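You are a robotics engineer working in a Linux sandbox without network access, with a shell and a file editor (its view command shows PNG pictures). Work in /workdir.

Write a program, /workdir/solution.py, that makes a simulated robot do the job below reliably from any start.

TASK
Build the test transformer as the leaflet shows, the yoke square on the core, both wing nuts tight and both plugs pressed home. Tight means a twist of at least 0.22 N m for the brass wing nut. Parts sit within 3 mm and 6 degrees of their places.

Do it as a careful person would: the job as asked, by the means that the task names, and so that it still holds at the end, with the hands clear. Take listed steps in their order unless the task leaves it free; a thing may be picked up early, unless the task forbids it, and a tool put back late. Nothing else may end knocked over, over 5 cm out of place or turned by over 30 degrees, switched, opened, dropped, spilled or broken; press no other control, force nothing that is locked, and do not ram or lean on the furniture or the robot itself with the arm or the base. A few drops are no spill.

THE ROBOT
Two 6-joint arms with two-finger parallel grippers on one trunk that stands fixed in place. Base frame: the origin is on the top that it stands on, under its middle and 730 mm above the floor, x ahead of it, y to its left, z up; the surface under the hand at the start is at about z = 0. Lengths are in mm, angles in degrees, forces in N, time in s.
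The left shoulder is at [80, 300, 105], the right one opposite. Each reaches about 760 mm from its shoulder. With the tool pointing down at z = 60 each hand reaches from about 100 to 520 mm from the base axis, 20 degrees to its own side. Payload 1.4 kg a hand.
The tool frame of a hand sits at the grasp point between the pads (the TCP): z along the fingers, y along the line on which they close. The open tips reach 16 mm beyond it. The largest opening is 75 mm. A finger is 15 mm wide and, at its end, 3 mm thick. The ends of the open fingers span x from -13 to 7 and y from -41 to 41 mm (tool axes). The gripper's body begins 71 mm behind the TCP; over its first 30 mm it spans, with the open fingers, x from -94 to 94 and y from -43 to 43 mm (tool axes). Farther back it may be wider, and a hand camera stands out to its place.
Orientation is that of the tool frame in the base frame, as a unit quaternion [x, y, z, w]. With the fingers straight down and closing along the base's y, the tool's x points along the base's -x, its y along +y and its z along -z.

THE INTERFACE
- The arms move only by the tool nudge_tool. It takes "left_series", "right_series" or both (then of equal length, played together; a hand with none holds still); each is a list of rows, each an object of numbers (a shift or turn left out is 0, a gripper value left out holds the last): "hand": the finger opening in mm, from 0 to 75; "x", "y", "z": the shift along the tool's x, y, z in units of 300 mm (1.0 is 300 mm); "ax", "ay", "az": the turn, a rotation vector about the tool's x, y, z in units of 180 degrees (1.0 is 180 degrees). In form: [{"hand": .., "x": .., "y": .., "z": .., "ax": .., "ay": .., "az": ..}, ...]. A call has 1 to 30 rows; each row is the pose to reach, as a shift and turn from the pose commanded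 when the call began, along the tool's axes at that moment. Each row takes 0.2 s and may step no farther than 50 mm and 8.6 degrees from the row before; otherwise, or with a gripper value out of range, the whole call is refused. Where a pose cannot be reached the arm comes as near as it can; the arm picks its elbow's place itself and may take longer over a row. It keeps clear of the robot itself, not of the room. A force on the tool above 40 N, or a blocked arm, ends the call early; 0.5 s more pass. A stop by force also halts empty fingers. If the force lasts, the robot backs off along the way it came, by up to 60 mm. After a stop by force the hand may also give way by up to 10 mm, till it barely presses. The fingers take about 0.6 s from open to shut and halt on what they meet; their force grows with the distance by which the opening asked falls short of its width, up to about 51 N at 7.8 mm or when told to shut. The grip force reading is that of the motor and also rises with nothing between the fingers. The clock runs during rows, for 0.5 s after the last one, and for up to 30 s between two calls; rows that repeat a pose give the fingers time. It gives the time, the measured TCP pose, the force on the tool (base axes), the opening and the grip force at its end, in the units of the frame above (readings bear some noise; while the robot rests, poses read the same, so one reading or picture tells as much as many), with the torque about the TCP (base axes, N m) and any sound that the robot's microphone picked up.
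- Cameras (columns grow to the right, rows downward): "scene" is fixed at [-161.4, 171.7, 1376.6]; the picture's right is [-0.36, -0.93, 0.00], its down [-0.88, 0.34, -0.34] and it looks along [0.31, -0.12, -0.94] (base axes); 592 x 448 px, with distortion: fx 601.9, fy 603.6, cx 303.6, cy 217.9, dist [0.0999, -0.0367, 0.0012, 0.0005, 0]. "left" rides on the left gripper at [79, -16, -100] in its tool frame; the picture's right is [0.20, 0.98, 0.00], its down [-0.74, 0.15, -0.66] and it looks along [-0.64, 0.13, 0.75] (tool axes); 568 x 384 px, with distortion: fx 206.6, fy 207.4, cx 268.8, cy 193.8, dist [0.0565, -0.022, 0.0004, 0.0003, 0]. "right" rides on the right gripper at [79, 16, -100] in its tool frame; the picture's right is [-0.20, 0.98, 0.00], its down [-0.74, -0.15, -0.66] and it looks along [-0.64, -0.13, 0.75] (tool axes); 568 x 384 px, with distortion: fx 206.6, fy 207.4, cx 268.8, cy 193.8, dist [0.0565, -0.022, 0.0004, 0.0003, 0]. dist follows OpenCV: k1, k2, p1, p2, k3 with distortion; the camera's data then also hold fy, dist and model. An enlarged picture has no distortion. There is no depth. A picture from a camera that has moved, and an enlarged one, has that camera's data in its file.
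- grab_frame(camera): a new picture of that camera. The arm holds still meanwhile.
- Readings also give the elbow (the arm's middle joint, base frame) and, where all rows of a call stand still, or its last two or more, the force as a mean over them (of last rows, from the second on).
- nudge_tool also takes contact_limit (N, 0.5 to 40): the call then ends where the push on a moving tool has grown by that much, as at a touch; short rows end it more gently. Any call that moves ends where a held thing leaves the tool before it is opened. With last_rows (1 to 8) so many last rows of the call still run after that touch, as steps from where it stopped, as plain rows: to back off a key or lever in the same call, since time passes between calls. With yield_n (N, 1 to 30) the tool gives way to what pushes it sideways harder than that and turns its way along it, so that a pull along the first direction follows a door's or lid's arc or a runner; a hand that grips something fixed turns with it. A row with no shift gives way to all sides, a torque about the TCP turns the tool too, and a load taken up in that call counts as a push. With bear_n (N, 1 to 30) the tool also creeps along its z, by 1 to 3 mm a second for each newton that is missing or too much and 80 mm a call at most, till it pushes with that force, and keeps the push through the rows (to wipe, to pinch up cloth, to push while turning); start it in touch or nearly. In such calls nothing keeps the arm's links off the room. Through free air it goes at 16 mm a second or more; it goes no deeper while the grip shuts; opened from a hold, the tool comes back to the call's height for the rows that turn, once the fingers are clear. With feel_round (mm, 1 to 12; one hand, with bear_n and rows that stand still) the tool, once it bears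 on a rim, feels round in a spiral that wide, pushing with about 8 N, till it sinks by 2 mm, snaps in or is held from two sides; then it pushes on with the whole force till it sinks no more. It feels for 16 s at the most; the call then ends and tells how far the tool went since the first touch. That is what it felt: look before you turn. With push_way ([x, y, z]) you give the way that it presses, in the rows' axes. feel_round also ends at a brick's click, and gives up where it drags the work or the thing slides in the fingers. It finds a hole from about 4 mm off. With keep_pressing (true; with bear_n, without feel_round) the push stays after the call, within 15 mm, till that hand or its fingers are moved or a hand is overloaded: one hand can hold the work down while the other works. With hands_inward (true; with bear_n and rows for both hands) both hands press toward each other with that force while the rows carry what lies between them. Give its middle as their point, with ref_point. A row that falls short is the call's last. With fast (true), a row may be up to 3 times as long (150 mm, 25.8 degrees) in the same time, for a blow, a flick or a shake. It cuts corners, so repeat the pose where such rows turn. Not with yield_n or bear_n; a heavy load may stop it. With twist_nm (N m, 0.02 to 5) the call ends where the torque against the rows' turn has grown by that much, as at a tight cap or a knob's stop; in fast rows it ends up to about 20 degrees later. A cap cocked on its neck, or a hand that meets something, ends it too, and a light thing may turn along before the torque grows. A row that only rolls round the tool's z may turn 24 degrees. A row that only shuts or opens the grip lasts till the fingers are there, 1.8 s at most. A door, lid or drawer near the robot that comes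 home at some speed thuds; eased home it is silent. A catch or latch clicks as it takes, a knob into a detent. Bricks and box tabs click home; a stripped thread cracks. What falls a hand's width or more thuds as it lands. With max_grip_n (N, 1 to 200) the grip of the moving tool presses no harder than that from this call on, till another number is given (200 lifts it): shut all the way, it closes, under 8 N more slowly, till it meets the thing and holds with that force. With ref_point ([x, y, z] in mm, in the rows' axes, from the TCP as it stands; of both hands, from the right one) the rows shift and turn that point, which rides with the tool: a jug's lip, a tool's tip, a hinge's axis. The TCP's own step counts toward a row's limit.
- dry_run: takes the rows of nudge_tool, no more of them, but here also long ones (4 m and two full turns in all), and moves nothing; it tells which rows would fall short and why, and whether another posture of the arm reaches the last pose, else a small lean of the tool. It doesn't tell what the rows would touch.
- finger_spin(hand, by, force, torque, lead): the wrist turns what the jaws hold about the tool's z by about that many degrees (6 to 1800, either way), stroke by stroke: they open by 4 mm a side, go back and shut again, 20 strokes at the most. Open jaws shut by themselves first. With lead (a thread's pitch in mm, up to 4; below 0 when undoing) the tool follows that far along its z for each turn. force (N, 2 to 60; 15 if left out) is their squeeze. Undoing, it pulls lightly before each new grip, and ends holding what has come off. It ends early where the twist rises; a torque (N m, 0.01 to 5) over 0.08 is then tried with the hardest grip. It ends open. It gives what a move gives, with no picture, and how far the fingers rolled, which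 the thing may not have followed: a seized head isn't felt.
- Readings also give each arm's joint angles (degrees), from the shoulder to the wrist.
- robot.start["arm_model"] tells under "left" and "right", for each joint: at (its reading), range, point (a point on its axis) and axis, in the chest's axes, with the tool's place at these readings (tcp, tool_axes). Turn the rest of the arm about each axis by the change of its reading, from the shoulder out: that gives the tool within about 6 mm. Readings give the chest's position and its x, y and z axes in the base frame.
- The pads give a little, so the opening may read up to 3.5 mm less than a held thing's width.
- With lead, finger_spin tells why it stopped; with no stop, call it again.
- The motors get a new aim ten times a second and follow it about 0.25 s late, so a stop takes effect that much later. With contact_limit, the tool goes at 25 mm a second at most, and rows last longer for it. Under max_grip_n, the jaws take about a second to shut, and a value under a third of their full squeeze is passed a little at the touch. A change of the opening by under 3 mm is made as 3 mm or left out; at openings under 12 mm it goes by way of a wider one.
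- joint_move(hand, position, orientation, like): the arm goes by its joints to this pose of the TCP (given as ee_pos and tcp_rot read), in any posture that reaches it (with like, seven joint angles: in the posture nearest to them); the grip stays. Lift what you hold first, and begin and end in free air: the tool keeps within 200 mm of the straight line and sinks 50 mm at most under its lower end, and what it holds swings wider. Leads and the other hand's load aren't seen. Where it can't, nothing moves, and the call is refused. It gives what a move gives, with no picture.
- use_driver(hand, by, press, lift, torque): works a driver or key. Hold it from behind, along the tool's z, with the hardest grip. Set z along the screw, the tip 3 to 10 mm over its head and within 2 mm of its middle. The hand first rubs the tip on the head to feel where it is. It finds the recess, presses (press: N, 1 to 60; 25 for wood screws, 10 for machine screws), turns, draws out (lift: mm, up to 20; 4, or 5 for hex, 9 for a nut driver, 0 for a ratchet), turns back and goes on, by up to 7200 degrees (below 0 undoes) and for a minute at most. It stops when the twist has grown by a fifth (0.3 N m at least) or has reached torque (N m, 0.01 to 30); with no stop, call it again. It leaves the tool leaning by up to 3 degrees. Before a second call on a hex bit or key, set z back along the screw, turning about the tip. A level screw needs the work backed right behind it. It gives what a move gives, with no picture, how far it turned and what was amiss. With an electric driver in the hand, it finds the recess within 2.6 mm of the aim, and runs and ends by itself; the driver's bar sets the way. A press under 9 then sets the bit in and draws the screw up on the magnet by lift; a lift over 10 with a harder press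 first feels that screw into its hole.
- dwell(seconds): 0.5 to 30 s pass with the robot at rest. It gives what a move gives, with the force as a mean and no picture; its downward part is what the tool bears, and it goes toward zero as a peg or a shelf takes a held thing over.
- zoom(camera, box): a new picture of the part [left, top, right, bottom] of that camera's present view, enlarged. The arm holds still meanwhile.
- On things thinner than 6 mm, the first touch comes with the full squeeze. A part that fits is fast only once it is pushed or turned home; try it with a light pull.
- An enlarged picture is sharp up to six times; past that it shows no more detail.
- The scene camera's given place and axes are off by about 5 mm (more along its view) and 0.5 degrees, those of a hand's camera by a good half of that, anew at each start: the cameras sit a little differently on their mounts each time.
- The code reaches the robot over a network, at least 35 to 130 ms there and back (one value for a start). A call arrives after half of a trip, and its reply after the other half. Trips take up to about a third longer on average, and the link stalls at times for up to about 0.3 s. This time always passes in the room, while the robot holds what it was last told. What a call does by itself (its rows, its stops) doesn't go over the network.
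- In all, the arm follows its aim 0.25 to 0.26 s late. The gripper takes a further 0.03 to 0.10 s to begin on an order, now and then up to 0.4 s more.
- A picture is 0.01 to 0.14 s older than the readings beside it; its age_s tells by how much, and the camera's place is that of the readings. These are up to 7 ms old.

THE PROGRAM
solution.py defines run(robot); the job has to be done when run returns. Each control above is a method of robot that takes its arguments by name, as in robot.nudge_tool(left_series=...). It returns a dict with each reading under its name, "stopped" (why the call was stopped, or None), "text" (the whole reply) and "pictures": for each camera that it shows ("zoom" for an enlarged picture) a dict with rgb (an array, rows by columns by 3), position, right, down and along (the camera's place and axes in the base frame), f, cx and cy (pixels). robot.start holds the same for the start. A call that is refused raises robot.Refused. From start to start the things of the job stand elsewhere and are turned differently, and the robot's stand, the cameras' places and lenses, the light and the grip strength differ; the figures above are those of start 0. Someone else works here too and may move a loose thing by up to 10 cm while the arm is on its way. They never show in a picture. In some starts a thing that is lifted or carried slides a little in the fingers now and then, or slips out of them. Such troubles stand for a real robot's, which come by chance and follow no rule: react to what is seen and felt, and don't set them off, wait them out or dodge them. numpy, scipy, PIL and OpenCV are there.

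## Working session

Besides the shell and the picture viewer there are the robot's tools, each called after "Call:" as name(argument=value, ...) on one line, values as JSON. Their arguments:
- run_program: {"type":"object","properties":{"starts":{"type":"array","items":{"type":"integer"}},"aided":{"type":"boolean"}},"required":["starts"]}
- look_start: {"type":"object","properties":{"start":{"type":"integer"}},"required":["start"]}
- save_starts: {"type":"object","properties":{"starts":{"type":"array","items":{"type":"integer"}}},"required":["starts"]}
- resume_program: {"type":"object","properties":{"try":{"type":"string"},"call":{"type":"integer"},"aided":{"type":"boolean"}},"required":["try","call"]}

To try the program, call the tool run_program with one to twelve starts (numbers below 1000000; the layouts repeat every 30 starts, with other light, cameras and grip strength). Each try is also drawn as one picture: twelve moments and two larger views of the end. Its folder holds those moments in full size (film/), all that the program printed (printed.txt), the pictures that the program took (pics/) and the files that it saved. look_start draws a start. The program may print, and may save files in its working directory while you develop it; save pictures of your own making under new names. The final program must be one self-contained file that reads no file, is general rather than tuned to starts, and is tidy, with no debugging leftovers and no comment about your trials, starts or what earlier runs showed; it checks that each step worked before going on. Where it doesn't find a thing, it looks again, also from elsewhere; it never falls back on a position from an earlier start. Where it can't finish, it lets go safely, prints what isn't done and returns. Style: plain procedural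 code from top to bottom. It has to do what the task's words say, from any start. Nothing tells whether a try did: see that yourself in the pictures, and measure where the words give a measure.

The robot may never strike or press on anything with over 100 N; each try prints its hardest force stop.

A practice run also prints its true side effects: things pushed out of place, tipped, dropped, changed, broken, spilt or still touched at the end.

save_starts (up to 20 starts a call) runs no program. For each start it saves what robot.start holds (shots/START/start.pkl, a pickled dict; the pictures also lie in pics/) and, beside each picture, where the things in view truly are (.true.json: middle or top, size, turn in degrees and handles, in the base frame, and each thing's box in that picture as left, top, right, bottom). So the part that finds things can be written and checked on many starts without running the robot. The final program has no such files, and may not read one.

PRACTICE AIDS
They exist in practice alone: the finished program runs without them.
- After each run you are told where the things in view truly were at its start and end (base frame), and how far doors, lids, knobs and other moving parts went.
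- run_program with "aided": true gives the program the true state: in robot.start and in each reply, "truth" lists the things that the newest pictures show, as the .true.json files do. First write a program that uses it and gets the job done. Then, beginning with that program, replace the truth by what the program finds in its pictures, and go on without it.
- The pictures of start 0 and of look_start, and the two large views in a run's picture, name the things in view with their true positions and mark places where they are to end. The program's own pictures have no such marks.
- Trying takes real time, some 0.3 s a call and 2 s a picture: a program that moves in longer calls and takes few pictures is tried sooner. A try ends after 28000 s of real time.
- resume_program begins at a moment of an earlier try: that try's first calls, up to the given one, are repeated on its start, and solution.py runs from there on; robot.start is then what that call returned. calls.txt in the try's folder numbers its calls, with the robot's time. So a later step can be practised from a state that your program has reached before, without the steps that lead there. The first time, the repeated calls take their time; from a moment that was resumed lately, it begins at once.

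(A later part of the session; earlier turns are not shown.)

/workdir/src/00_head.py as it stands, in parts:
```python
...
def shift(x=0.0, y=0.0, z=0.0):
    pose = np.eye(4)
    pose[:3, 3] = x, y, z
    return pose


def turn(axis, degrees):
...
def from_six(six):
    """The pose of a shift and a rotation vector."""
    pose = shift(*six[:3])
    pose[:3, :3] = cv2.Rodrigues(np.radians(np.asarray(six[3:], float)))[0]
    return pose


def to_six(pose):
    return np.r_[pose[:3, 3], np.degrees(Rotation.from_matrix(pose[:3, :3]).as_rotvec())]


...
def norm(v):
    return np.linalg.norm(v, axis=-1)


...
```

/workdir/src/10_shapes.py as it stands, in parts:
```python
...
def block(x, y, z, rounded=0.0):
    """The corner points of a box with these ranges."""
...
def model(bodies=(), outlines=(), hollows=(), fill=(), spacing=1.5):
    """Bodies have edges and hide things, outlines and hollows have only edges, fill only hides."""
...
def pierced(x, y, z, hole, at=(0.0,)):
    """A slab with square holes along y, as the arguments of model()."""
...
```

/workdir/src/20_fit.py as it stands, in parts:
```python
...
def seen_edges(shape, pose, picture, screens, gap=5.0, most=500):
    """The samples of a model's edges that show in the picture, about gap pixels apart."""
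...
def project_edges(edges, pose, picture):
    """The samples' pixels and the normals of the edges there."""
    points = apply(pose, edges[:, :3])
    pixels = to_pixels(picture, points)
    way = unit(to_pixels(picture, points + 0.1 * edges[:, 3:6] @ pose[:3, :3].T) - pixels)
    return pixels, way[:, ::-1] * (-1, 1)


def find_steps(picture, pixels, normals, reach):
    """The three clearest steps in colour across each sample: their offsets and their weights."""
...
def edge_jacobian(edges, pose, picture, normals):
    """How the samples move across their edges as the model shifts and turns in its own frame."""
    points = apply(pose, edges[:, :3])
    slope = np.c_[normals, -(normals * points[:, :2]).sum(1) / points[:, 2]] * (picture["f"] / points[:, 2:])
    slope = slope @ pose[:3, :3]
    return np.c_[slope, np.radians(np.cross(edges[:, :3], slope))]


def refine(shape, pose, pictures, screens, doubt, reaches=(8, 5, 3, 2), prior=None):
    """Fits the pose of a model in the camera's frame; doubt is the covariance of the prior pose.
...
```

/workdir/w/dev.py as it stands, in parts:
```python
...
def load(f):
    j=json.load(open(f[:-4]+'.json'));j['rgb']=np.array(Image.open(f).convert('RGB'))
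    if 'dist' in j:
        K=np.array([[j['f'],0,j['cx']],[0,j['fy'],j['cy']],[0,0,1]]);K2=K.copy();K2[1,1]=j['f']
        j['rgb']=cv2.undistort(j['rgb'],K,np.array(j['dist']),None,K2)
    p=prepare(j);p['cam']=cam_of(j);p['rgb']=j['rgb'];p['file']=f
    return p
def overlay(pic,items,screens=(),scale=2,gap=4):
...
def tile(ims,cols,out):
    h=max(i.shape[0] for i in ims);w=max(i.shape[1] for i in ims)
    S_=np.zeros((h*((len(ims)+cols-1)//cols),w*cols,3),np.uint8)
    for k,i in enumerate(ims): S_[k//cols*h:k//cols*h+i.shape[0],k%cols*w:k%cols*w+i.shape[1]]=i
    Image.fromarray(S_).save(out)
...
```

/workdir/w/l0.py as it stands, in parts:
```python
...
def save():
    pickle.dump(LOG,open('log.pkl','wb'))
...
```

View /workdir/w/a.png

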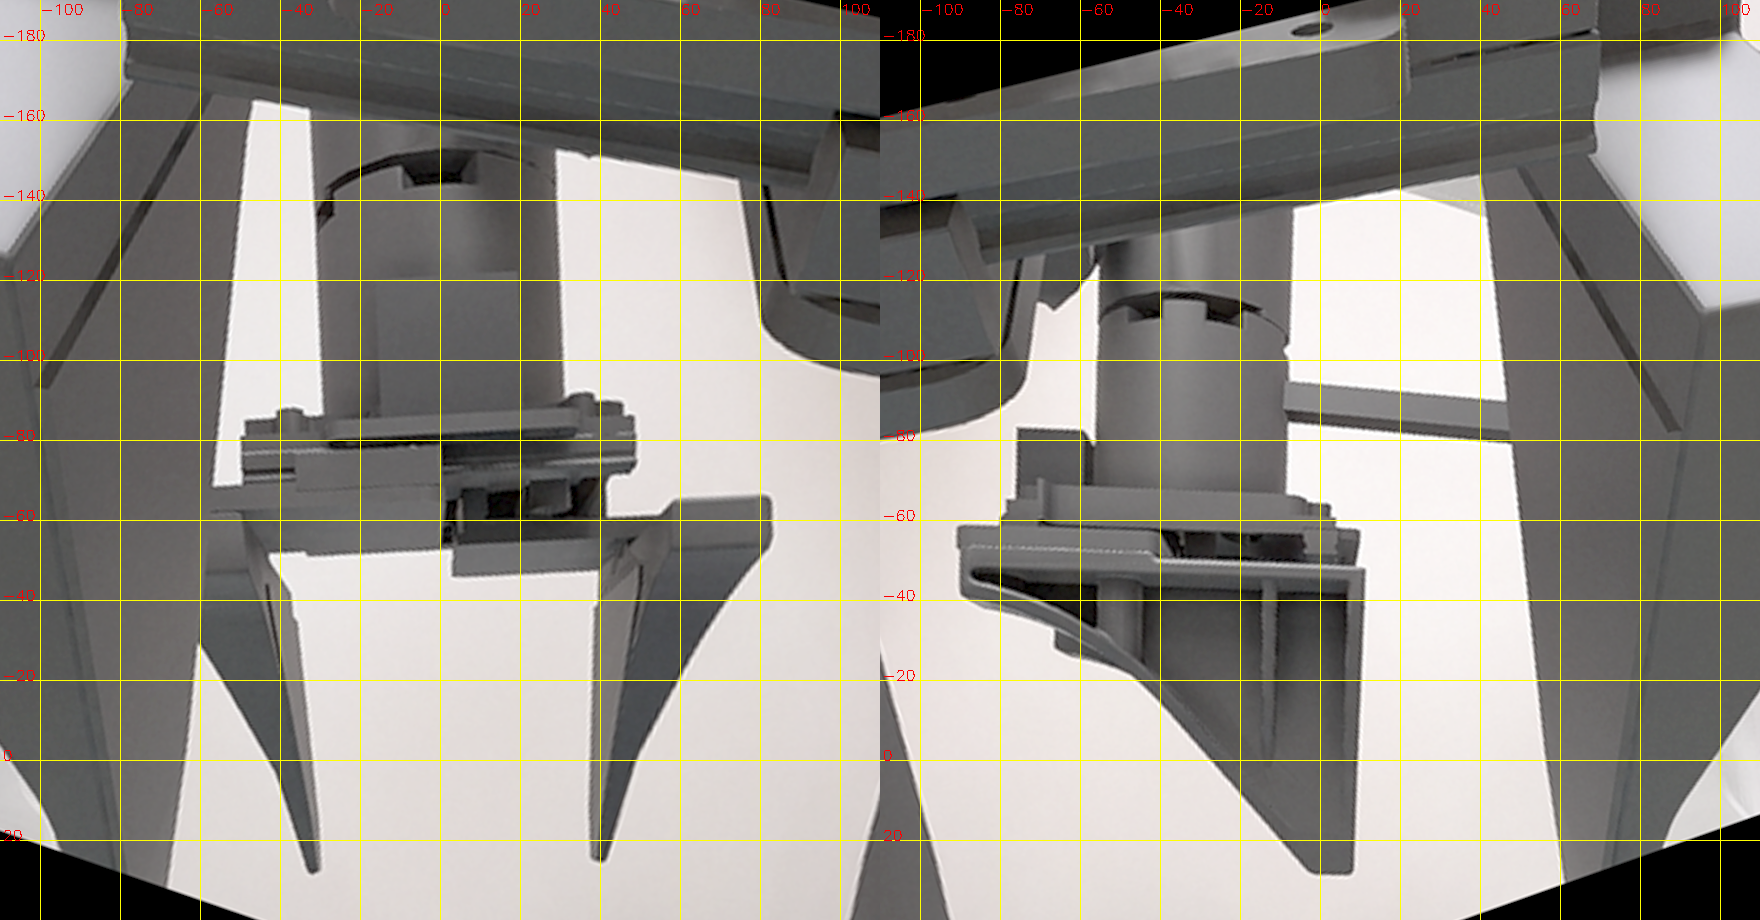

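View /workdir/w/b.png

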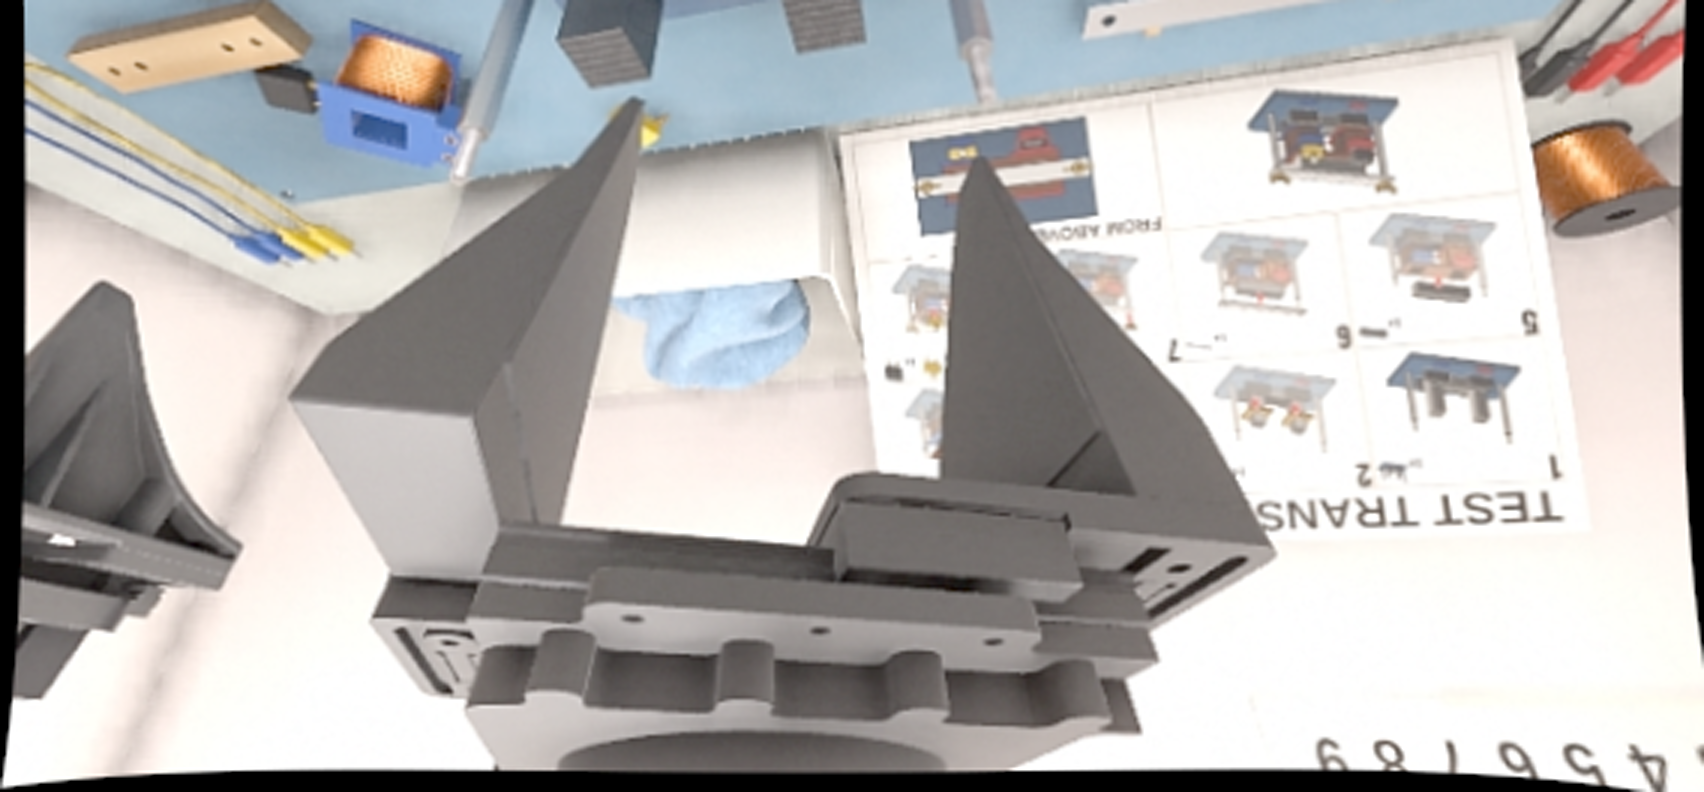

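```bash
cd /workdir; cat >> w/dev.py <<'EOF'
def tcp_of(r,side):
    T=shift(*r[side+'_ee_pos']);T[:3,:3]=Rotation.from_quat(r[side+'_tcp_rot']).as_matrix();return T
def zooms(run):
    L=pickle.load(open(run+'/log.pkl','rb'));last=None;Z=[]
    fs=sorted(glob.glob(run+'/pics/*zoom.png'))
    for e in L:
        if 'left_ee_pos' in e[2]: last=e[2]
        if e[0]=='zoom': Z.append((fs[len(Z)],e[1]['camera'],last))
    return Z
def rough_hand(w):
    B=[]
    for s in(1,-1):
        h=w/2
        B.append(np.array([(6,h,16),(-5,h,16),(6,h+3,16),(-5,h+3,16),(6,h,-60),(6,h+24,-60),(-75,h,-60),(-75,h+24,-60)])*(1,s,1))
    B.append(block((-94,10),(-62,62),(-85,-57)))
    return model(fill=B)
def fit_dims(build,names,x0,views,rounds=4,verbose=True,fixed=(),reach=3):
    """views: list of dict(pic,pose,screens,doubt). ICP-like joint fit of dims and poses."""
    from scipy.spatial import cKDTree
    x=np.array(x0,float);free=[i for i,n in enumerate(names) if n not in fixed]
    for it in range(rounds):
        m=build(*x);ms=[]
        for i in free:
            y=x.copy();y[i]+=.1;ms.append(build(*y))
        H=np.eye(len(free))*1.;g=np.zeros(len(free))
        mets=[]
        for v in views:
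            pic=v['pic'];f=refine(m,v['pose'],[pic],v['screens'],v['doubt'],reaches=(reach+1,reach,2));v['pose']=f['pose'];mets.append(f['met'])
            e=seen_edges(m,v['pose'],pic,v['screens'],gap=3,most=1500)
            if len(e)<10: continue
            px,n=project_edges(e,v['pose'],pic);pl,cl=find_steps(pic,px,n,reach)
            w=cl/(1+(pl/(reach*.4))**2)**2;b=np.arange(len(e)),w.argmax(1);w=w[b];r=np.where(w>1e-4,pl[b],0)
            Jp=edge_jacobian(e,v['pose'],pic,n);Jd=[]
            for m2 in ms:
                E=m2['edges'];key=lambda E:np.c_[E[:,:3],3*np.abs(E[:,3:6]),3*(E[:,6:9]+E[:,9:12])]
                _,k=cKDTree(key(E)).query(key(e));d=E[k,:3]-e[:,:3];d-=E[k,3:6]*(d*E[k,3:6]).sum(1)[:,None]
                d[norm(d)>.4]=0
                Jd.append((Jp[:,:3]*d).sum(1)/.1)
            Jd=np.array(Jd).T
            A=Jp.T@(Jp*w[:,None])+2*np.linalg.inv(v['doubt']);Bm=Jp.T@(Jd*w[:,None])
            H+=Jd.T@(Jd*w[:,None])-Bm.T@np.linalg.solve(A,Bm);g+=Jd.T@(w*r)-Bm.T@np.linalg.solve(A,Jp.T@(w*r))
        x[free]+=np.linalg.solve(H,g)
        if verbose and it>=rounds-2: print('met %.2f'%np.mean(mets),' '.join('%s=%.2f'%a for a in zip(names,x)))
    print('sd',' '.join('%s=%.2f'%(names[i],s) for i,s in zip(free,np.sqrt(np.diag(np.linalg.inv(H))))))
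    return x
def multi(shape,pose,pic,screens,doubt,n=25,seed=0,reaches=(20,12,8,5,3,2)):
    rng=np.random.default_rng(seed);best=None
    for k in range(n):
        p=pose@from_six(rng.multivariate_normal(np.zeros(6),doubt)*(k>0)*.7)
        f=refine(shape,p,[pic],screens,doubt,reaches=reaches,prior=pose)
        if best is None or f['met']>best['met']: best=f
    return best
EOF
cat > w/fit_stand.py <<'EOF'
import sys; sys.path.insert(0,'/workdir/w')
from dev import *
import time
names='py zh zl zb xi xo yi yo zc z0 lx0 lx1 ly0 ly1 li lo hx rb bx by rs zs hr rc zf'.split()
x0=[90,144,118,52,13.5,23,18,66,52,26,42,54,27,57,29,55,13,2.5,60,105,3,168,7,0.01,10]
def build(py,zh,zl,zb,xi,xo,yi,yo,zc,z0,lx0,lx1,ly0,ly1,li,lo,hx,rb,bx,by,rs,zs,hr,rc,zf):
    B=[block((-bx,bx),(-by,by),(zf,z0),rb),block((-hx,hx),(-li,li),(z0,zb))];O=[]
    for s in(1,-1):
        B+=[block((-hx,hx),(s*li,s*lo),(z0,zl)),rod(0,s*py,[(hr,z0),(hr,zh)],6,30),rod(0,s*py,[(rs,zh),(rs,zs-.8),(rs-.8,zs)],16)]
        B+=[block((t*xi,t*xo),(s*yi,s*yo),(z0,zc)) for t in(1,-1)]
        O.append(block((-lx1,-lx0),(s*ly0,s*ly1),(z0-1,z0+.1)))
    return model(B,O)
if __name__=='__main__':
    m=build(*x0);views=[];hand=rough_hand(75)
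    for run,off in[('runs/007_start0',0),('runs/007_start9',0),('runs/007_start5',-50)]:
        for f,side,r in zooms(run)[:20]:
            p=load(f);Tt=inv(p['cam'])@tcp_of(r,side);scr=[(hand,Tt,4)]
            pose=inv(p['cam'])@shift(345,off,0)
            # prior: errors about the wrist
            W=inv(pose)@Tt@shift(-44,0,-100)
            J=np.array([to_six(W@from_six(e*.01)@inv(W))*100 for e in np.eye(6)]).T
            D=J@np.diag([5,5,5,2.5,2.5,2.5])**2@J.T
            t=time.time();b=multi(m,pose,p,scr,D,n=12)
            true=inv(b['pose']@shift(-345,-off,0))@Tt
            print(f[5:],side,'%.2f'%b['met'],b['count'],to_six(inv(tcp_of(r,side))@true),'%.1f'%(time.time()-t))
            views.append(dict(pic=p,pose=b['pose'],screens=scr,doubt=D,met=b['met'],side=side,r=r,off=off,run=run))
    pickle.dump([{k:(v if k!='pic' else v['file']) for k,v in w.items()} for w in views],open('w/standviews.pkl','wb'))
EOF
python3 w/fit_stand.py
```

```text
007_start0/pics/007_zoom.png left 0.31 455 [ 4.9  -0.81  3.29  2.79  0.67  2.87] 0.4
007_start0/pics/009_zoom.png left 0.40 455 [-2.    2.14  0.35  1.12 -2.8  -0.14] 0.5
007_start0/pics/012_zoom.png left 0.27 584 [-4.75  9.1  -4.93 -3.04 -0.26  2.87] 0.5
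007_start0/pics/014_zoom.png left 0.74 343 [-3.73 17.96  6.64 -4.75  3.02  3.26] 0.4
007_start0/pics/016_zoom.png left 0.21 551 [ 0.6  11.81 -7.21 -3.47  0.84  2.61] 0.4
007_start0/pics/019_zoom.png left 0.37 323 [ 5.52 10.63 -2.63 -3.82  0.71  1.62] 0.4
007_start0/pics/021_zoom.png left 0.79 297 [-1.12 16.9   4.25 -4.15  3.87  2.58] 0.4
007_start0/pics/024_zoom.png left 0.36 512 [ 4.73 -8.62  2.68  2.04  2.36  2.06] 0.4
007_start0/pics/026_zoom.png left 0.25 587 [ 6.88  3.95 -3.04 -1.64  1.15  0.82] 0.4
007_start0/pics/029_zoom.png left 0.34 458 [ 7.14  2.06 -3.48  1.    3.26  0.88] 0.4
007_start0/pics/033_zoom.png right 0.67 481 [ 7.04 -0.77  1.62 -3.5   1.03  3.62] 0.4
007_start0/pics/035_zoom.png right 0.57 516 [ 6.87  6.09  6.32 -3.66  1.21  2.77] 0.4
007_start0/pics/038_zoom.png right 0.69 583 [ 5.08 -8.01  1.83 -0.63  3.94  2.82] 0.4
007_start0/pics/040_zoom.png right 0.40 375 [  3.85  -6.36 -10.44   0.79  -0.29   2.38] 0.4
007_start0/pics/042_zoom.png right 0.69 533 [  8.95 -11.58   8.6    1.22   4.42   1.65] 0.4
007_start0/pics/045_zoom.png right 0.44 300 [ 2.21  3.32  5.65 -2.71  2.39  2.13] 0.4
007_start0/pics/047_zoom.png right 0.78 290 [ 4.6  -7.13 -0.09 -0.85  3.7   3.72] 0.4
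007_start0/pics/050_zoom.png right 0.38 504 [-6.52  1.43  4.57 -2.05 -4.69  1.87] 0.4
007_start0/pics/053_zoom.png right 0.75 583 [-0.95 -6.32 -0.94  0.42  3.85  3.41] 0.4
007_start0/pics/055_zoom.png right 0.67 479 [ 6.82 -0.89  1.85 -3.5   1.05  3.7 ] 0.4
007_start9/pics/006_zoom.png left 0.64 503 [-3.4  -4.82  0.23 -0.93 -2.98  0.95] 0.5
007_start9/pics/009_zoom.png left 0.79 414 [-10.19  -3.94  -0.1   -1.63  -2.19   0.74] 0.4
007_start9/pics/011_zoom.png left 0.74 589 [ 5.62 -7.13 -0.33  1.77 -2.29  1.46] 0.5
007_start9/pics/014_zoom.png left 0.74 343 [ 5.37 -5.76  2.65  2.45 -1.56  1.31] 0.4
007_start9/pics/016_zoom.png left 0.72 479 [ 9.32 -8.12 -4.76  1.73 -0.58 -0.2 ] 0.4
007_start9/pics/018_zoom.png left 0.69 351 [ -0.63 -10.26   2.79   0.44  -3.03   1.04] 0.4
007_start9/pics/021_zoom.png left 0.74 338 [ 3.73 -6.4   4.48  1.81 -2.    2.09] 0.4
007_start9/pics/023_zoom.png left 0.67 514 [-10.58   2.31   0.62  -3.45  -1.48   1.4 ] 0.4
007_start9/pics/026_zoom.png left 0.66 551 [ 6.43 -2.42  0.82  2.35 -0.86  1.59] 0.5
007_start9/pics/028_zoom.png left 0.65 504 [-3.56 -5.28  0.03 -0.85 -2.98  1.  ] 0.4
007_start9/pics/032_zoom.png right 0.65 461 [ 2.73 -0.44  4.91 -0.06 -0.16 -2.47] 0.4
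007_start9/pics/034_zoom.png right 0.73 499 [ 2.54  0.59  7.12 -0.42 -0.04 -2.66] 0.4
007_start9/pics/037_zoom.png right 0.69 593 [ 4.49 -0.52  6.34 -0.17  0.07 -3.  ] 0.4
007_start9/pics/039_zoom.png right 0.79 328 [ 3.   -0.83  7.02 -0.17 -0.17 -2.68] 0.4
007_start9/pics/041_zoom.png right 0.72 461 [ 5.99 -0.75  6.46  0.02  0.17 -2.74] 0.4
007_start9/pics/044_zoom.png right 0.73 334 [ 2.89  1.67  6.12 -0.   -0.15 -2.34] 0.4
007_start9/pics/046_zoom.png right 0.80 318 [ 2.53 -0.89  6.83 -0.03 -0.05 -2.7 ] 0.4
007_start9/pics/049_zoom.png right 0.76 519 [ 0.18  0.91  7.07 -0.29 -0.23 -2.89] 0.4
007_start9/pics/051_zoom.png right 0.70 558 [ 2.54 -1.07  7.05 -0.03  0.17 -2.43] 0.5
007_start9/pics/054_zoom.png right 0.66 470 [ 2.33 -0.23  4.95 -0.16 -0.18 -2.5 ] 0.4
007_start5/pics/007_zoom.png left 0.61 472 [ 8.9   6.38  0.22 -0.36  2.96 -2.42] 0.4
007_start5/pics/009_zoom.png left 0.44 539 [10.02  1.7   0.31  1.45  4.03 -0.75] 0.4
007_start5/pics/012_zoom.png left 0.24 597 [ 2.83  0.64  3.38 -0.76  2.06 -1.53] 0.4
007_start5/pics/014_zoom.png left 0.68 376 [-1.6  13.79  3.92 -3.35  0.92 -2.  ] 0.4
007_start5/pics/016_zoom.png left 0.64 553 [ 2.1  13.49  8.78 -2.89  0.37  0.01] 0.4
007_start5/pics/019_zoom.png left 0.72 311 [ 6.99  9.06  2.02 -1.86  2.69 -2.15] 0.4
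007_start5/pics/021_zoom.png left 0.74 306 [ 0.99 12.5   2.02 -3.16  1.67 -2.52] 0.4
007_start5/pics/024_zoom.png left 0.66 518 [ 9.46 -9.41  2.85  2.86  1.15 -1.99] 0.5
007_start5/pics/026_zoom.png left 0.35 541 [-8.49  7.48  0.98 -1.15 -2.92 -1.05] 0.5
007_start5/pics/029_zoom.png left 0.62 477 [ 9.14  6.09 -0.08 -0.41  2.94 -2.5 ] 0.4
007_start5/pics/032_zoom.png right 0.60 498 [-4.43  2.47  3.1   1.28 -0.58 -0.08] 0.4
007_start5/pics/035_zoom.png right 0.78 437 [-6.56  3.79  4.02  1.15  0.07 -0.35] 0.4
007_start5/pics/037_zoom.png right 0.70 590 [-1.88  5.01  4.44  0.08 -1.44 -0.74] 0.5
007_start5/pics/039_zoom.png right 0.69 348 [-3.19  3.55  5.66 -0.22 -1.66 -0.28] 0.4
007_start5/pics/042_zoom.png right 0.67 498 [-0.28  5.18  2.28 -0.34 -1.56 -0.03] 0.4
007_start5/pics/044_zoom.png right 0.73 344 [-4.    6.02  4.48  0.89 -1.26 -0.08] 0.4
007_start5/pics/046_zoom.png right 0.70 322 [-3.21  4.07  6.65  0.35 -1.58 -0.61] 0.4
007_start5/pics/049_zoom.png right 0.74 530 [-7.04  1.24  3.95  0.62  1.12 -0.7 ] 0.5
007_start5/pics/051_zoom.png right 0.70 553 [-2.45  2.53  5.42 -0.53 -1.35 -0.57] 0.5
007_start5/pics/054_zoom.png right 0.63 494 [-4.66  2.95  3.41  1.15 -0.67 -0.21] 0.4
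```

```bash
cd /workdir; cat > w/fit_stand2.py <<'EOF'
import sys; sys.path.insert(0,'/workdir/w')
from fit_stand import *
V=pickle.load(open('w/standviews.pkl','rb'))
for v in V: v['pic']=load(v['pic'])
good=[v for v in V if v['met']>.6]
x=fit_dims(build,names,x0,good,rounds=6,fixed=('rc','by'))
m=build(*x)
for v in V:
    v['doubt']=v['doubt']*4
    if v['met']<.6:
        pose=inv(v['pic']['cam'])@shift(345,v['off'],0)
        b=multi(m,pose,v['pic'],v['screens'],v['doubt'],n=250)
    else: b=refine(m,v['pose'],[v['pic']],v['screens'],v['doubt'],(3,2))
    v['pose']=b['pose'];v['met']=b['met'];v['info']=b['information']
print([round(v['met'],2) for v in V])
tile([overlay(V[i]['pic'],[(m,V[i]['pose'])],V[i]['screens'],1.5) for i in(22,24,32,47)],2,'w/a.png')
pickle.dump([{k:(v if k!='pic' else v['file']) for k,v in w.items()} for w in V],open('w/standviews2.pkl','wb'))
EOF
time python3 w/fit_stand2.py
```

```text
met 0.82 py=89.90 zh=143.79 zl=118.18 zb=52.24 xi=13.24 xo=23.73 yi=18.13 yo=65.46 zc=52.14 z0=26.97 lx0=41.88 lx1=53.94 ly0=26.87 ly1=56.89 li=29.02 lo=54.75 hx=12.90 rb=3.80 bx=59.96 by=105.00 rs=2.92 zs=166.07 hr=6.43 rc=0.01 zf=12.36
met 0.82 py=89.88 zh=143.79 zl=118.19 zb=52.26 xi=13.24 xo=23.73 yi=18.13 yo=65.45 zc=52.15 z0=26.99 lx0=41.88 lx1=53.94 ly0=26.87 ly1=56.89 li=29.02 lo=54.74 hx=12.90 rb=3.82 bx=59.96 by=105.00 rs=2.93 zs=165.98 hr=6.42 rc=0.01 zf=12.38
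sd py=0.04 zh=0.31 zl=0.31 zb=0.31 xi=0.02 xo=0.02 yi=0.03 yo=0.04 zc=0.31 z0=0.31 lx0=0.03 lx1=0.03 ly0=0.04 ly1=0.05 li=0.02 lo=0.03 hx=0.01 rb=0.10 bx=0.03 rs=0.02 zs=0.32 hr=0.01 zf=0.31
[np.float64(0.73), np.float64(0.79), np.float64(0.8), np.float64(0.9), np.float64(0.82), np.float64(0.89), np.float64(0.91), np.float64(0.85), np.float64(0.78), np.float64(0.73), np.float64(0.79), np.float64(0.77), np.float64(0.8), np.float64(0.9), np.float64(0.81), np.float64(0.88), np.float64(0.94), np.float64(0.89), np.float64(0.81), np.float64(0.81), np.float64(0.75), np.float64(0.84), np.float64(0.82), np.float64(0.9), np.float64(0.87), np.float64(0.82), np.float64(0.9), np.float64(0.86), np.float64(0.79), np.float64(0.73), np.float64(0.76), np.float64(0.8), np.float64(0.8), np.float64(0.93), np.float64(0.87), np.float64(0.81), np.float64(0.9), np.float64(0.84), np.float64(0.79), np.float64(0.78), np.float64(0.71), np.float64(0.74), np.float64(0.83), np.float64(0.86), np.float64(0.79), np.float64(0.79), np.float64(0.89), np.float64(0.77), np.float64(0.81), np.float64(0.69), np.float64(0.72), np.float64(0.81), np.float64(0.82), np.float64(0.86), np.float64(0.81), np.float64(0.79), np.float64(0.84), np.float64(0.8), np.float64(0.78), np.float64(0.73)]
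real	3m1.344s
user	2m58.026s
sys	0m0.251s
```

View /workdir/w/a.png

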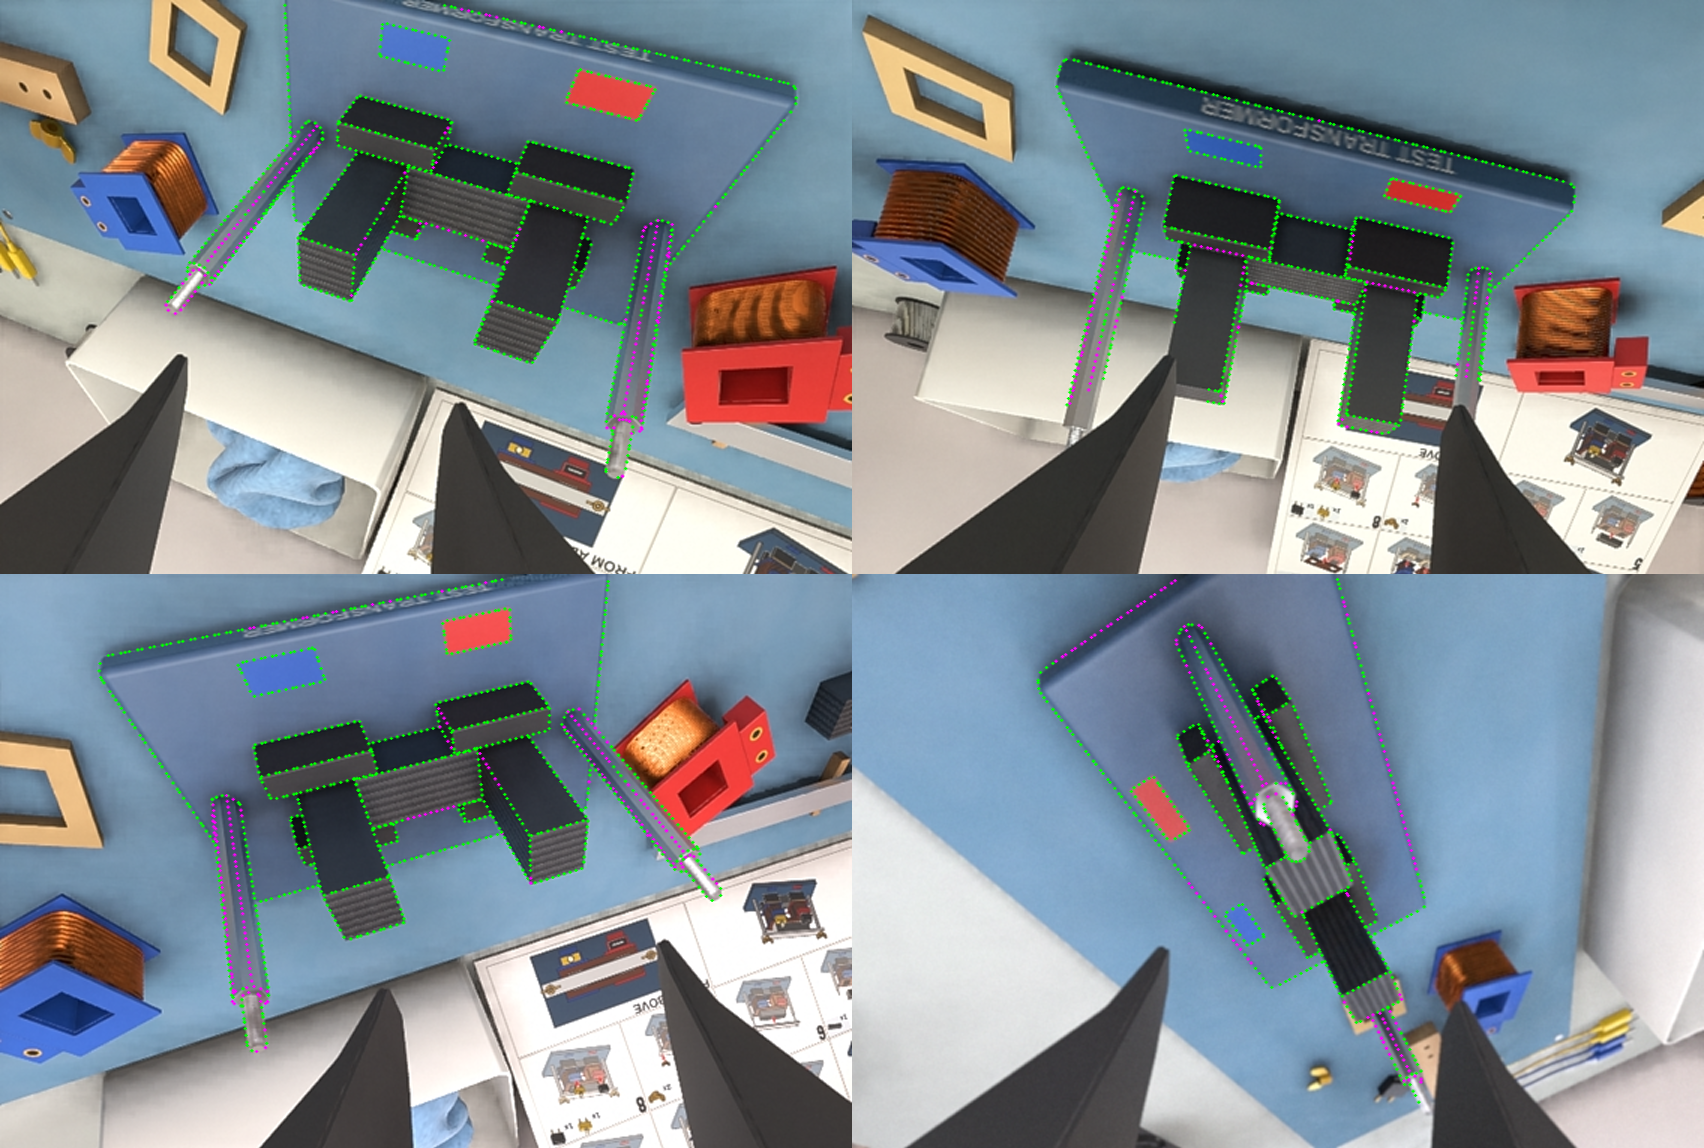

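```bash
cd /workdir; sed -i 's/\],6,30)/],6,0)/' w/fit_stand.py; cat > w/fit_parts.py <<'EOF'
import sys; sys.path.insert(0,'/workdir/w')
from dev import *
def slab(poly,x): return np.array([(a,y,z) for a in x for y,z in poly],float)
def spacer(o,h,t): return model(**pierced(o,o,(0,t),h))
def plate(x,y,h,t,c): return model(**pierced(x,y,(0,t),h,(-c,c)))
def yoke(x,y,t): return model([block((-x,x),(-y,y),(0,t))])
def bar(x,y,t,c,r): return model([block((-x,x),(-y,y),(0,t))],hollows=[rod(0,s*c,[(r,t-1),(r,t)]) for s in(1,-1)],spacing=1)
def coil(o,h,H,t,w,rw,tx,ty,ta,tb,sx,sy,r1,r2):
    a=pierced(o,o,(H-t,H),h);b=pierced(o,o,(0,t),h)
    return model([block((-tx,-w),(-ty,ty),(ta,tb))],a['outlines']+b['outlines'],a['hollows']+[rod(-sx,s*sy,[(r,tb-1),(r,tb)]) for s in(1,-1) for r in(r1,r2)],a['fill']+b['fill']+[block((-w,w),(-w,w),(t,H-t-4),rw)],spacing=1)
def nut(R,h,r,t,a,b,c,d,e,f,W,H):
    wing=[(R-1,a),(W-.5,b-.8),(W,b+.6),(W,c),(W-.7,(c+H)/2+.45),(d,H),(e,H),(e-1,H-.6),(R-1,f)]
    return model([rod(0,0,[(R,0),(R,h)],32)]+[slab([(s*y,z) for y,z in wing],(-t,t)) for s in(1,-1)],hollows=[rod(0,0,[(r,0),(r,h)])],spacing=.7)
def bridge(x,y,H,rr,py,pr,L): return model([block((-x,x),(-y,y),(0,H),rr)]+[rod(0,s*py,[(pr,0),(pr,1-L),(pr-.8,-L)],16) for s in(1,-1)],spacing=.8)
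def lamp(x,y,H,rr,py,pr,L,r1,h1,rb,zb):
    return model([block((-x,x),(-y,y),(0,H),rr),rod(0,0,[(r1,H),(r1,h1)],16),rod(0,0,[(rb*np.cos(a),zb+rb*np.sin(a)) for a in np.radians([-50,-25,0,25,50,75])],16)]+[rod(0,s*py,[(pr,0),(pr,1-L),(pr-.8,-L)],16) for s in(1,-1)],spacing=.8)
P={'red coil':(coil,'o h H t w rw tx ty ta tb sx sy r1 r2',[28,27,50,3,25,3,44,18,26,46,36,9.5,2.5,4],('o','rw','w'),(-8,0,25)),
'fibre spacer':(spacer,'o h t',[24,27,8],('o',),(0,0,4)),'insulating plate':(plate,'x y h t c',[24,68,28,6,42],('y',),(0,0,3)),'iron yoke':(yoke,'x y t',[13,55,26],('y',),(0,0,13)),
'clamp bar':(bar,'x y t c r',[11,102,8,90,4],('y',),(0,0,4)),'brass wing nut':(nut,'R h r t a b c d e f W H',[7.5,11,3.2,1.7,1.5,11,17.5,14.5,12,11,17,20],('R',),(0,0,10)),
'bridging plug':(bridge,'x y H rr py pr L',[6.5,16,24,2,9.5,2,16],('y',),(0,0,4.5)),'lamp plug':(lamp,'x y H rr py pr L r1 h1 rb zb',[6.5,16,17,2,9.5,2,16,4.5,22,5.5,27.5],('y',),(0,0,8.5))}
if __name__=='__main__':
  hand=rough_hand(75);ims=[]
  for name in sys.argv[1:]:
    build,names,x0,fixed,mid=P[name];m=build(*x0);views=[]
    for s in(0,9,5):
        Z=zooms(f'runs/007_start{s}')[20:]
        th={}
        for cam in('scene','right','left'):
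            for t in json.load(open(f'shots/{s}/pics/000_{cam}.true.json'))['things']: th[t['name'],tuple(t['centre'])]=t
        for f,side,r in Z:
            tc=np.array(r[side+'_ee_pos'])
            for (n,c),t in th.items():
                if n.split()[-1]==name.split()[-1] and (n==name or 'coil' in n) and norm(tc[:2]-c[:2])<15:
                    p=load(f);Tt=inv(p['cam'])@tcp_of(r,side);scr=[(hand,Tt,4)];best=None
                    for flip in((90,-90) if t['tilt']>45 else (0,)):
                        pose=inv(p['cam'])@shift(*c)@turn('z',t['yaw']+90)@turn('y',flip)@shift(*-np.array(mid))
                        D=np.diag([8,8,8]+([6,6,12] if 'nut' in n else [3,3,3]))**2.
                        b=multi(m,pose,p,scr,D,n=40,reaches=(60,40,25,15,8,5,3,2))
                        if best is None or b['met']>best['met']: best=b
                    print(f[5:],'%.2f'%best['met'],end='; ')
                    if best['met']>.25: views.append(dict(pic=p,pose=best['pose'],screens=scr,doubt=D*4))
    print('\n',name);x=fit_dims(build,names.split(),x0,views,rounds=5,fixed=fixed,reach=10,verbose=False);x=fit_dims(build,names.split(),x,views,rounds=5,fixed=fixed)
    m=build(*x);ims+=[overlay(v['pic'],[(m,v['pose'])],v['screens'],1) for v in views[:6 if 'nut' in name else 3]]
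  tile(ims,3,'w/a.png')
EOF
time python3 w/fit_parts.py 'red coil' 'fibre spacer' 'insulating plate' 'iron yoke' 'clamp bar' | grep -v '^sd'; cp w/a.png w/b.png;  python3 w/fit_parts.py 'brass wing nut' 'bridging plug' 'lamp plug' | grep -v '^sd'
```

```text
007_start0/pics/059_zoom.png 0.74; 007_start9/pics/057_zoom.png 0.49; 007_start5/pics/057_zoom.png 0.63; 
 red coil
met 0.88 o=28.00 h=27.24 H=47.27 t=0.12 w=25.00 rw=3.00 tx=43.83 ty=18.80 ta=28.77 tb=47.08 sx=36.05 sy=9.56 r1=2.30 r2=2.33
met 0.88 o=28.00 h=27.24 H=47.38 t=0.12 w=25.00 rw=3.00 tx=43.85 ty=18.80 ta=28.86 tb=47.22 sx=36.06 sy=9.55 r1=2.30 r2=2.41
007_start0/pics/061_zoom.png 0.89; 007_start0/pics/063_zoom.png 0.92; 007_start9/pics/062_zoom.png 0.99; 007_start5/pics/062_zoom.png 0.88; 
 fibre spacer
met 0.93 o=24.00 h=27.21 t=7.67
met 0.93 o=24.00 h=27.21 t=7.67
007_start0/pics/066_zoom.png 0.88; 007_start9/pics/064_zoom.png 0.82; 007_start5/pics/064_zoom.png 0.84; 
 insulating plate
met 0.98 x=23.85 y=68.00 h=27.22 t=6.00 c=42.12
met 0.98 x=23.85 y=68.00 h=27.22 t=6.00 c=42.12
007_start0/pics/068_zoom.png 1.00; 007_start9/pics/066_zoom.png 1.00; 007_start5/pics/066_zoom.png 1.00; 
 iron yoke
met 1.00 x=12.96 y=55.00 t=26.17
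met 1.00 x=12.96 y=55.00 t=26.17
007_start0/pics/070_zoom.png 0.98; 007_start9/pics/069_zoom.png 0.98; 007_start5/pics/069_zoom.png 0.97; 
 clamp bar
met 0.99 x=10.88 y=102.00 t=7.61 c=90.13 r=3.69
met 0.99 x=10.88 y=102.00 t=7.61 c=90.13 r=3.69
007_start0/pics/072_zoom.png 0.48; 007_start0/pics/075_zoom.png 0.65; 007_start9/pics/071_zoom.png 0.59; 007_start9/pics/073_zoom.png 0.52; 007_start5/pics/071_zoom.png 0.57; 007_start5/pics/073_zoom.png 0.50; 
 brass wing nut
met 0.81 R=7.50 h=10.93 r=3.37 t=1.52 a=1.25 b=8.71 c=17.61 d=15.22 e=10.91 f=12.09 W=16.99 H=19.89
met 0.83 R=7.50 h=10.94 r=3.36 t=1.51 a=1.25 b=8.67 c=17.62 d=15.23 e=10.90 f=12.07 W=17.00 H=19.91
007_start0/pics/077_zoom.png 0.55; 007_start9/pics/075_zoom.png 0.88; 007_start5/pics/075_zoom.png 0.67; 
 bridging plug
met 0.75 x=6.41 y=16.00 H=24.02 rr=1.69 py=9.53 pr=1.87 L=15.97
met 0.75 x=6.41 y=16.00 H=24.02 rr=1.69 py=9.53 pr=1.87 L=15.97
007_start0/pics/079_zoom.png 0.61; 007_start9/pics/078_zoom.png 0.48; 007_start5/pics/078_zoom.png 0.64; 
 lamp plug
met 0.93 x=6.52 y=16.00 H=18.05 rr=1.99 py=9.49 pr=1.88 L=14.88 r1=4.98 h1=22.45 rb=5.88 zb=28.45
met 0.93 x=6.52 y=16.00 H=18.05 rr=1.99 py=9.50 pr=1.88 L=14.88 r1=4.98 h1=22.45 rb=5.87 zb=28.45
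real	0m33.771s
user	0m32.633s
sys	0m0.185s
```

View /workdir/w/a.png

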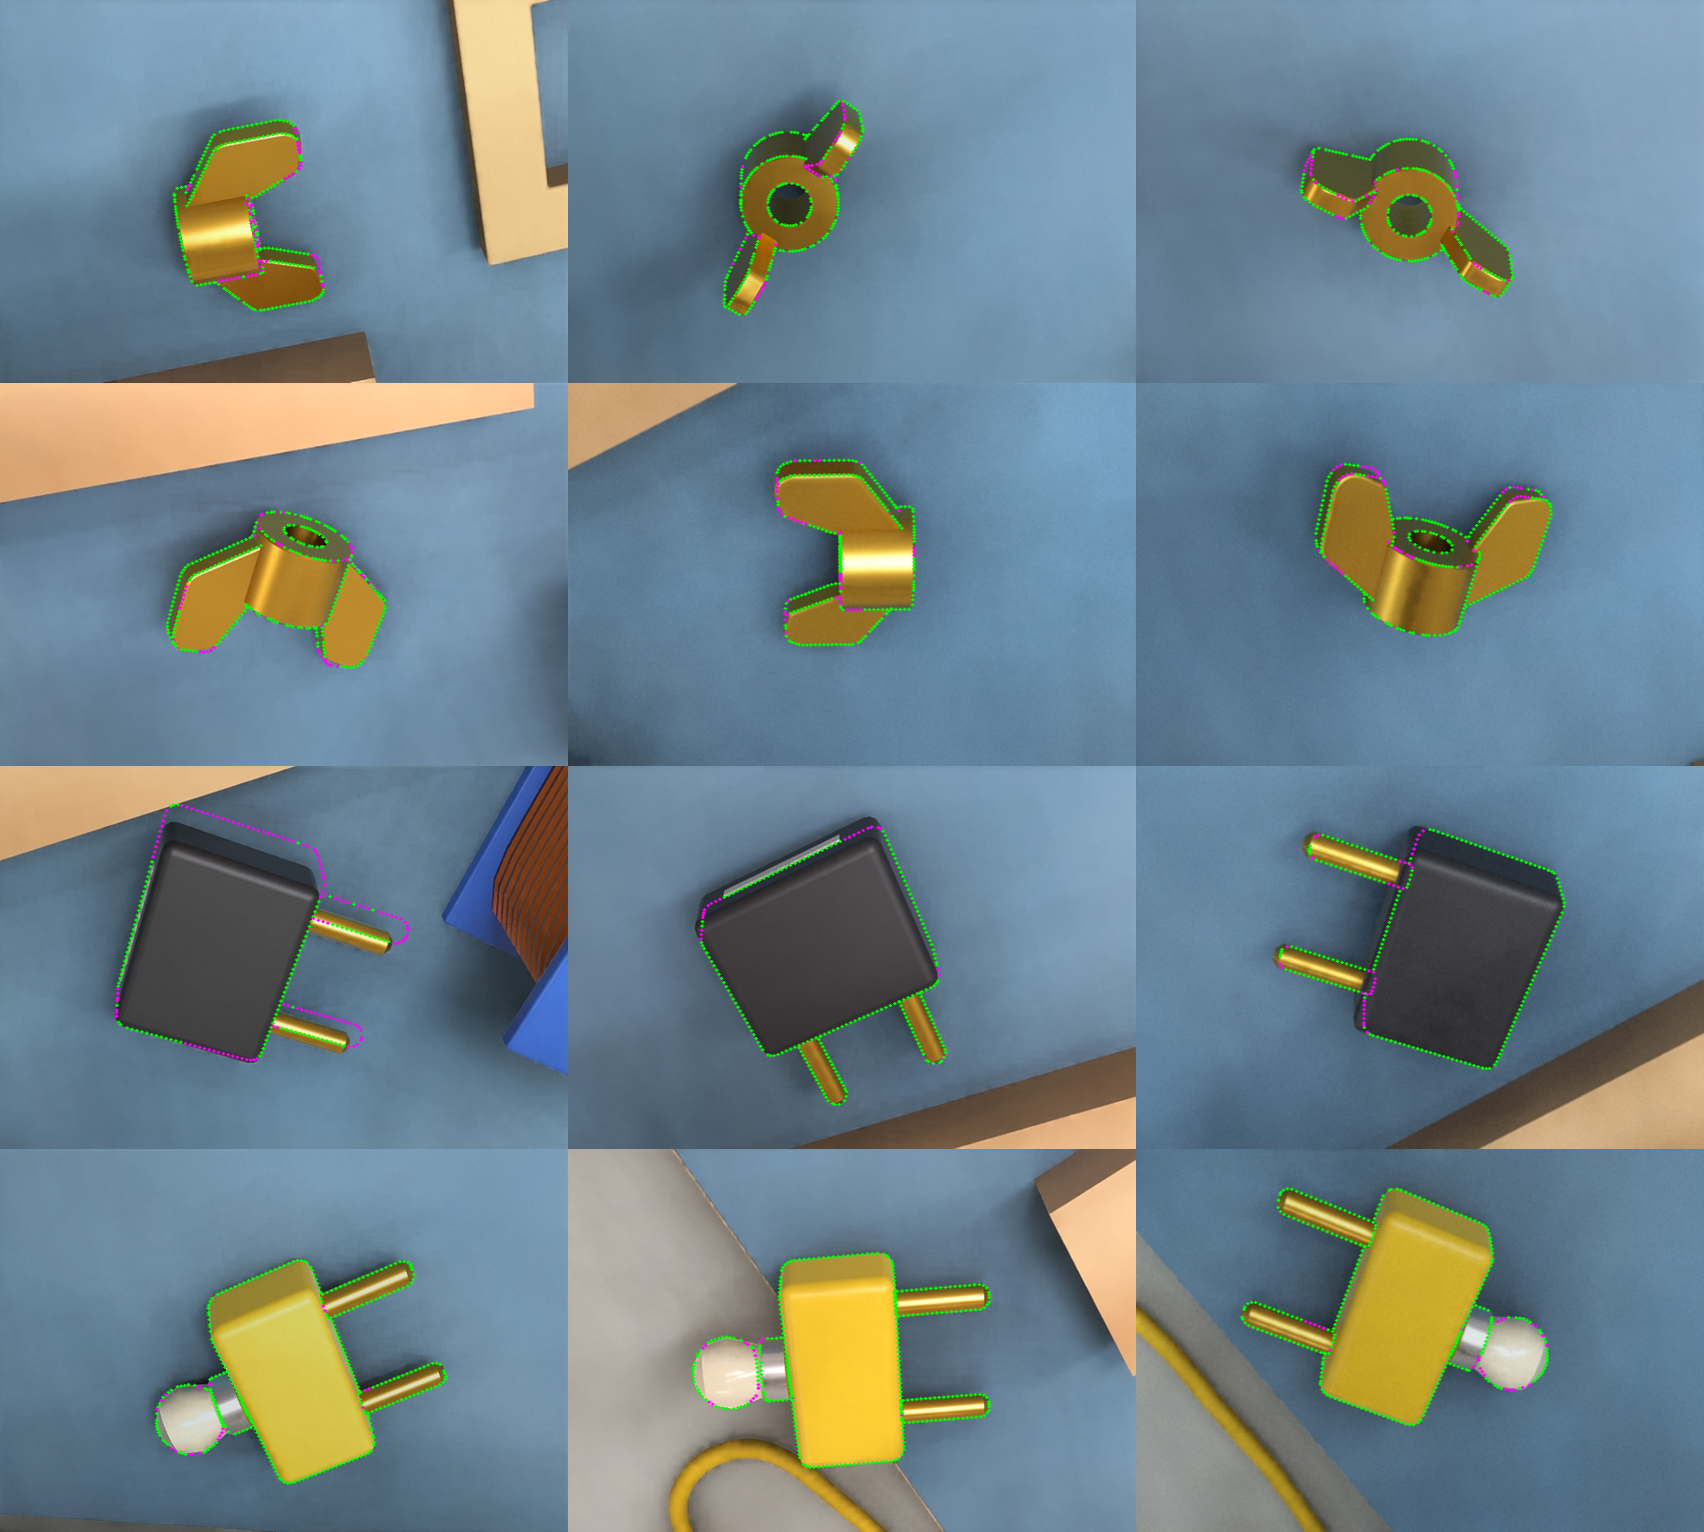

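```bash
cd /workdir; sed -i 's/\[6.5,16,24,2,9.5,2,16\]/[6.5,16,26,2,9.5,1.9,15]/; s/\[28,27,50,3,25,3,44,18,26,46,36,9.5,2.5,4\],(.o.,.rw.,.w.)/[28,27.2,50,2,25,3,44,19,32,50,36,9.5,2.3,3.8],("o","rw","w","H")/' w/fit_parts.py; python3 w/fit_parts.py 'red coil' 'bridging plug' | grep -v '^sd'; python3 - <<'EOF'
import sys; sys.path.insert(0,'/workdir/w')
from dev import *
a=np.array(Image.open('w/a.png'))
def crop(f,x,y,s=3): 
    i=np.array(Image.open(f).convert('RGB'));return cv2.resize(i[y:y+128,x:x+189],(568,384),interpolation=cv2.INTER_CUBIC)
b=np.hstack([crop('runs/007_start0/pics/016_zoom.png',379,125),crop('runs/007_start9/pics/016_zoom.png',0,130),crop('runs/004_start0/pics/009_zoom.png',55,80)])
Image.fromarray(np.vstack([a,b])).save('w/a.png')
EOF
```

```text
007_start0/pics/059_zoom.png 0.76; 007_start9/pics/057_zoom.png 0.76; 007_start5/pics/057_zoom.png 0.77; 
 red coil
met 0.86 o=28.00 h=27.23 H=50.00 t=0.12 w=25.00 rw=3.00 tx=44.02 ty=18.80 ta=31.16 tb=50.38 sx=36.19 sy=9.56 r1=2.31 r2=3.59
met 0.86 o=28.00 h=27.23 H=50.00 t=0.07 w=25.00 rw=3.00 tx=44.02 ty=18.80 ta=31.16 tb=50.39 sx=36.19 sy=9.56 r1=2.31 r2=3.59
007_start0/pics/077_zoom.png 0.96; 007_start9/pics/075_zoom.png 0.99; 007_start5/pics/075_zoom.png 0.93; 
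 bridging plug
met 0.97 x=6.44 y=16.00 H=26.00 rr=1.98 py=9.51 pr=1.87 L=15.00
met 0.97 x=6.45 y=16.00 H=26.01 rr=1.98 py=9.52 pr=1.87 L=15.01
```

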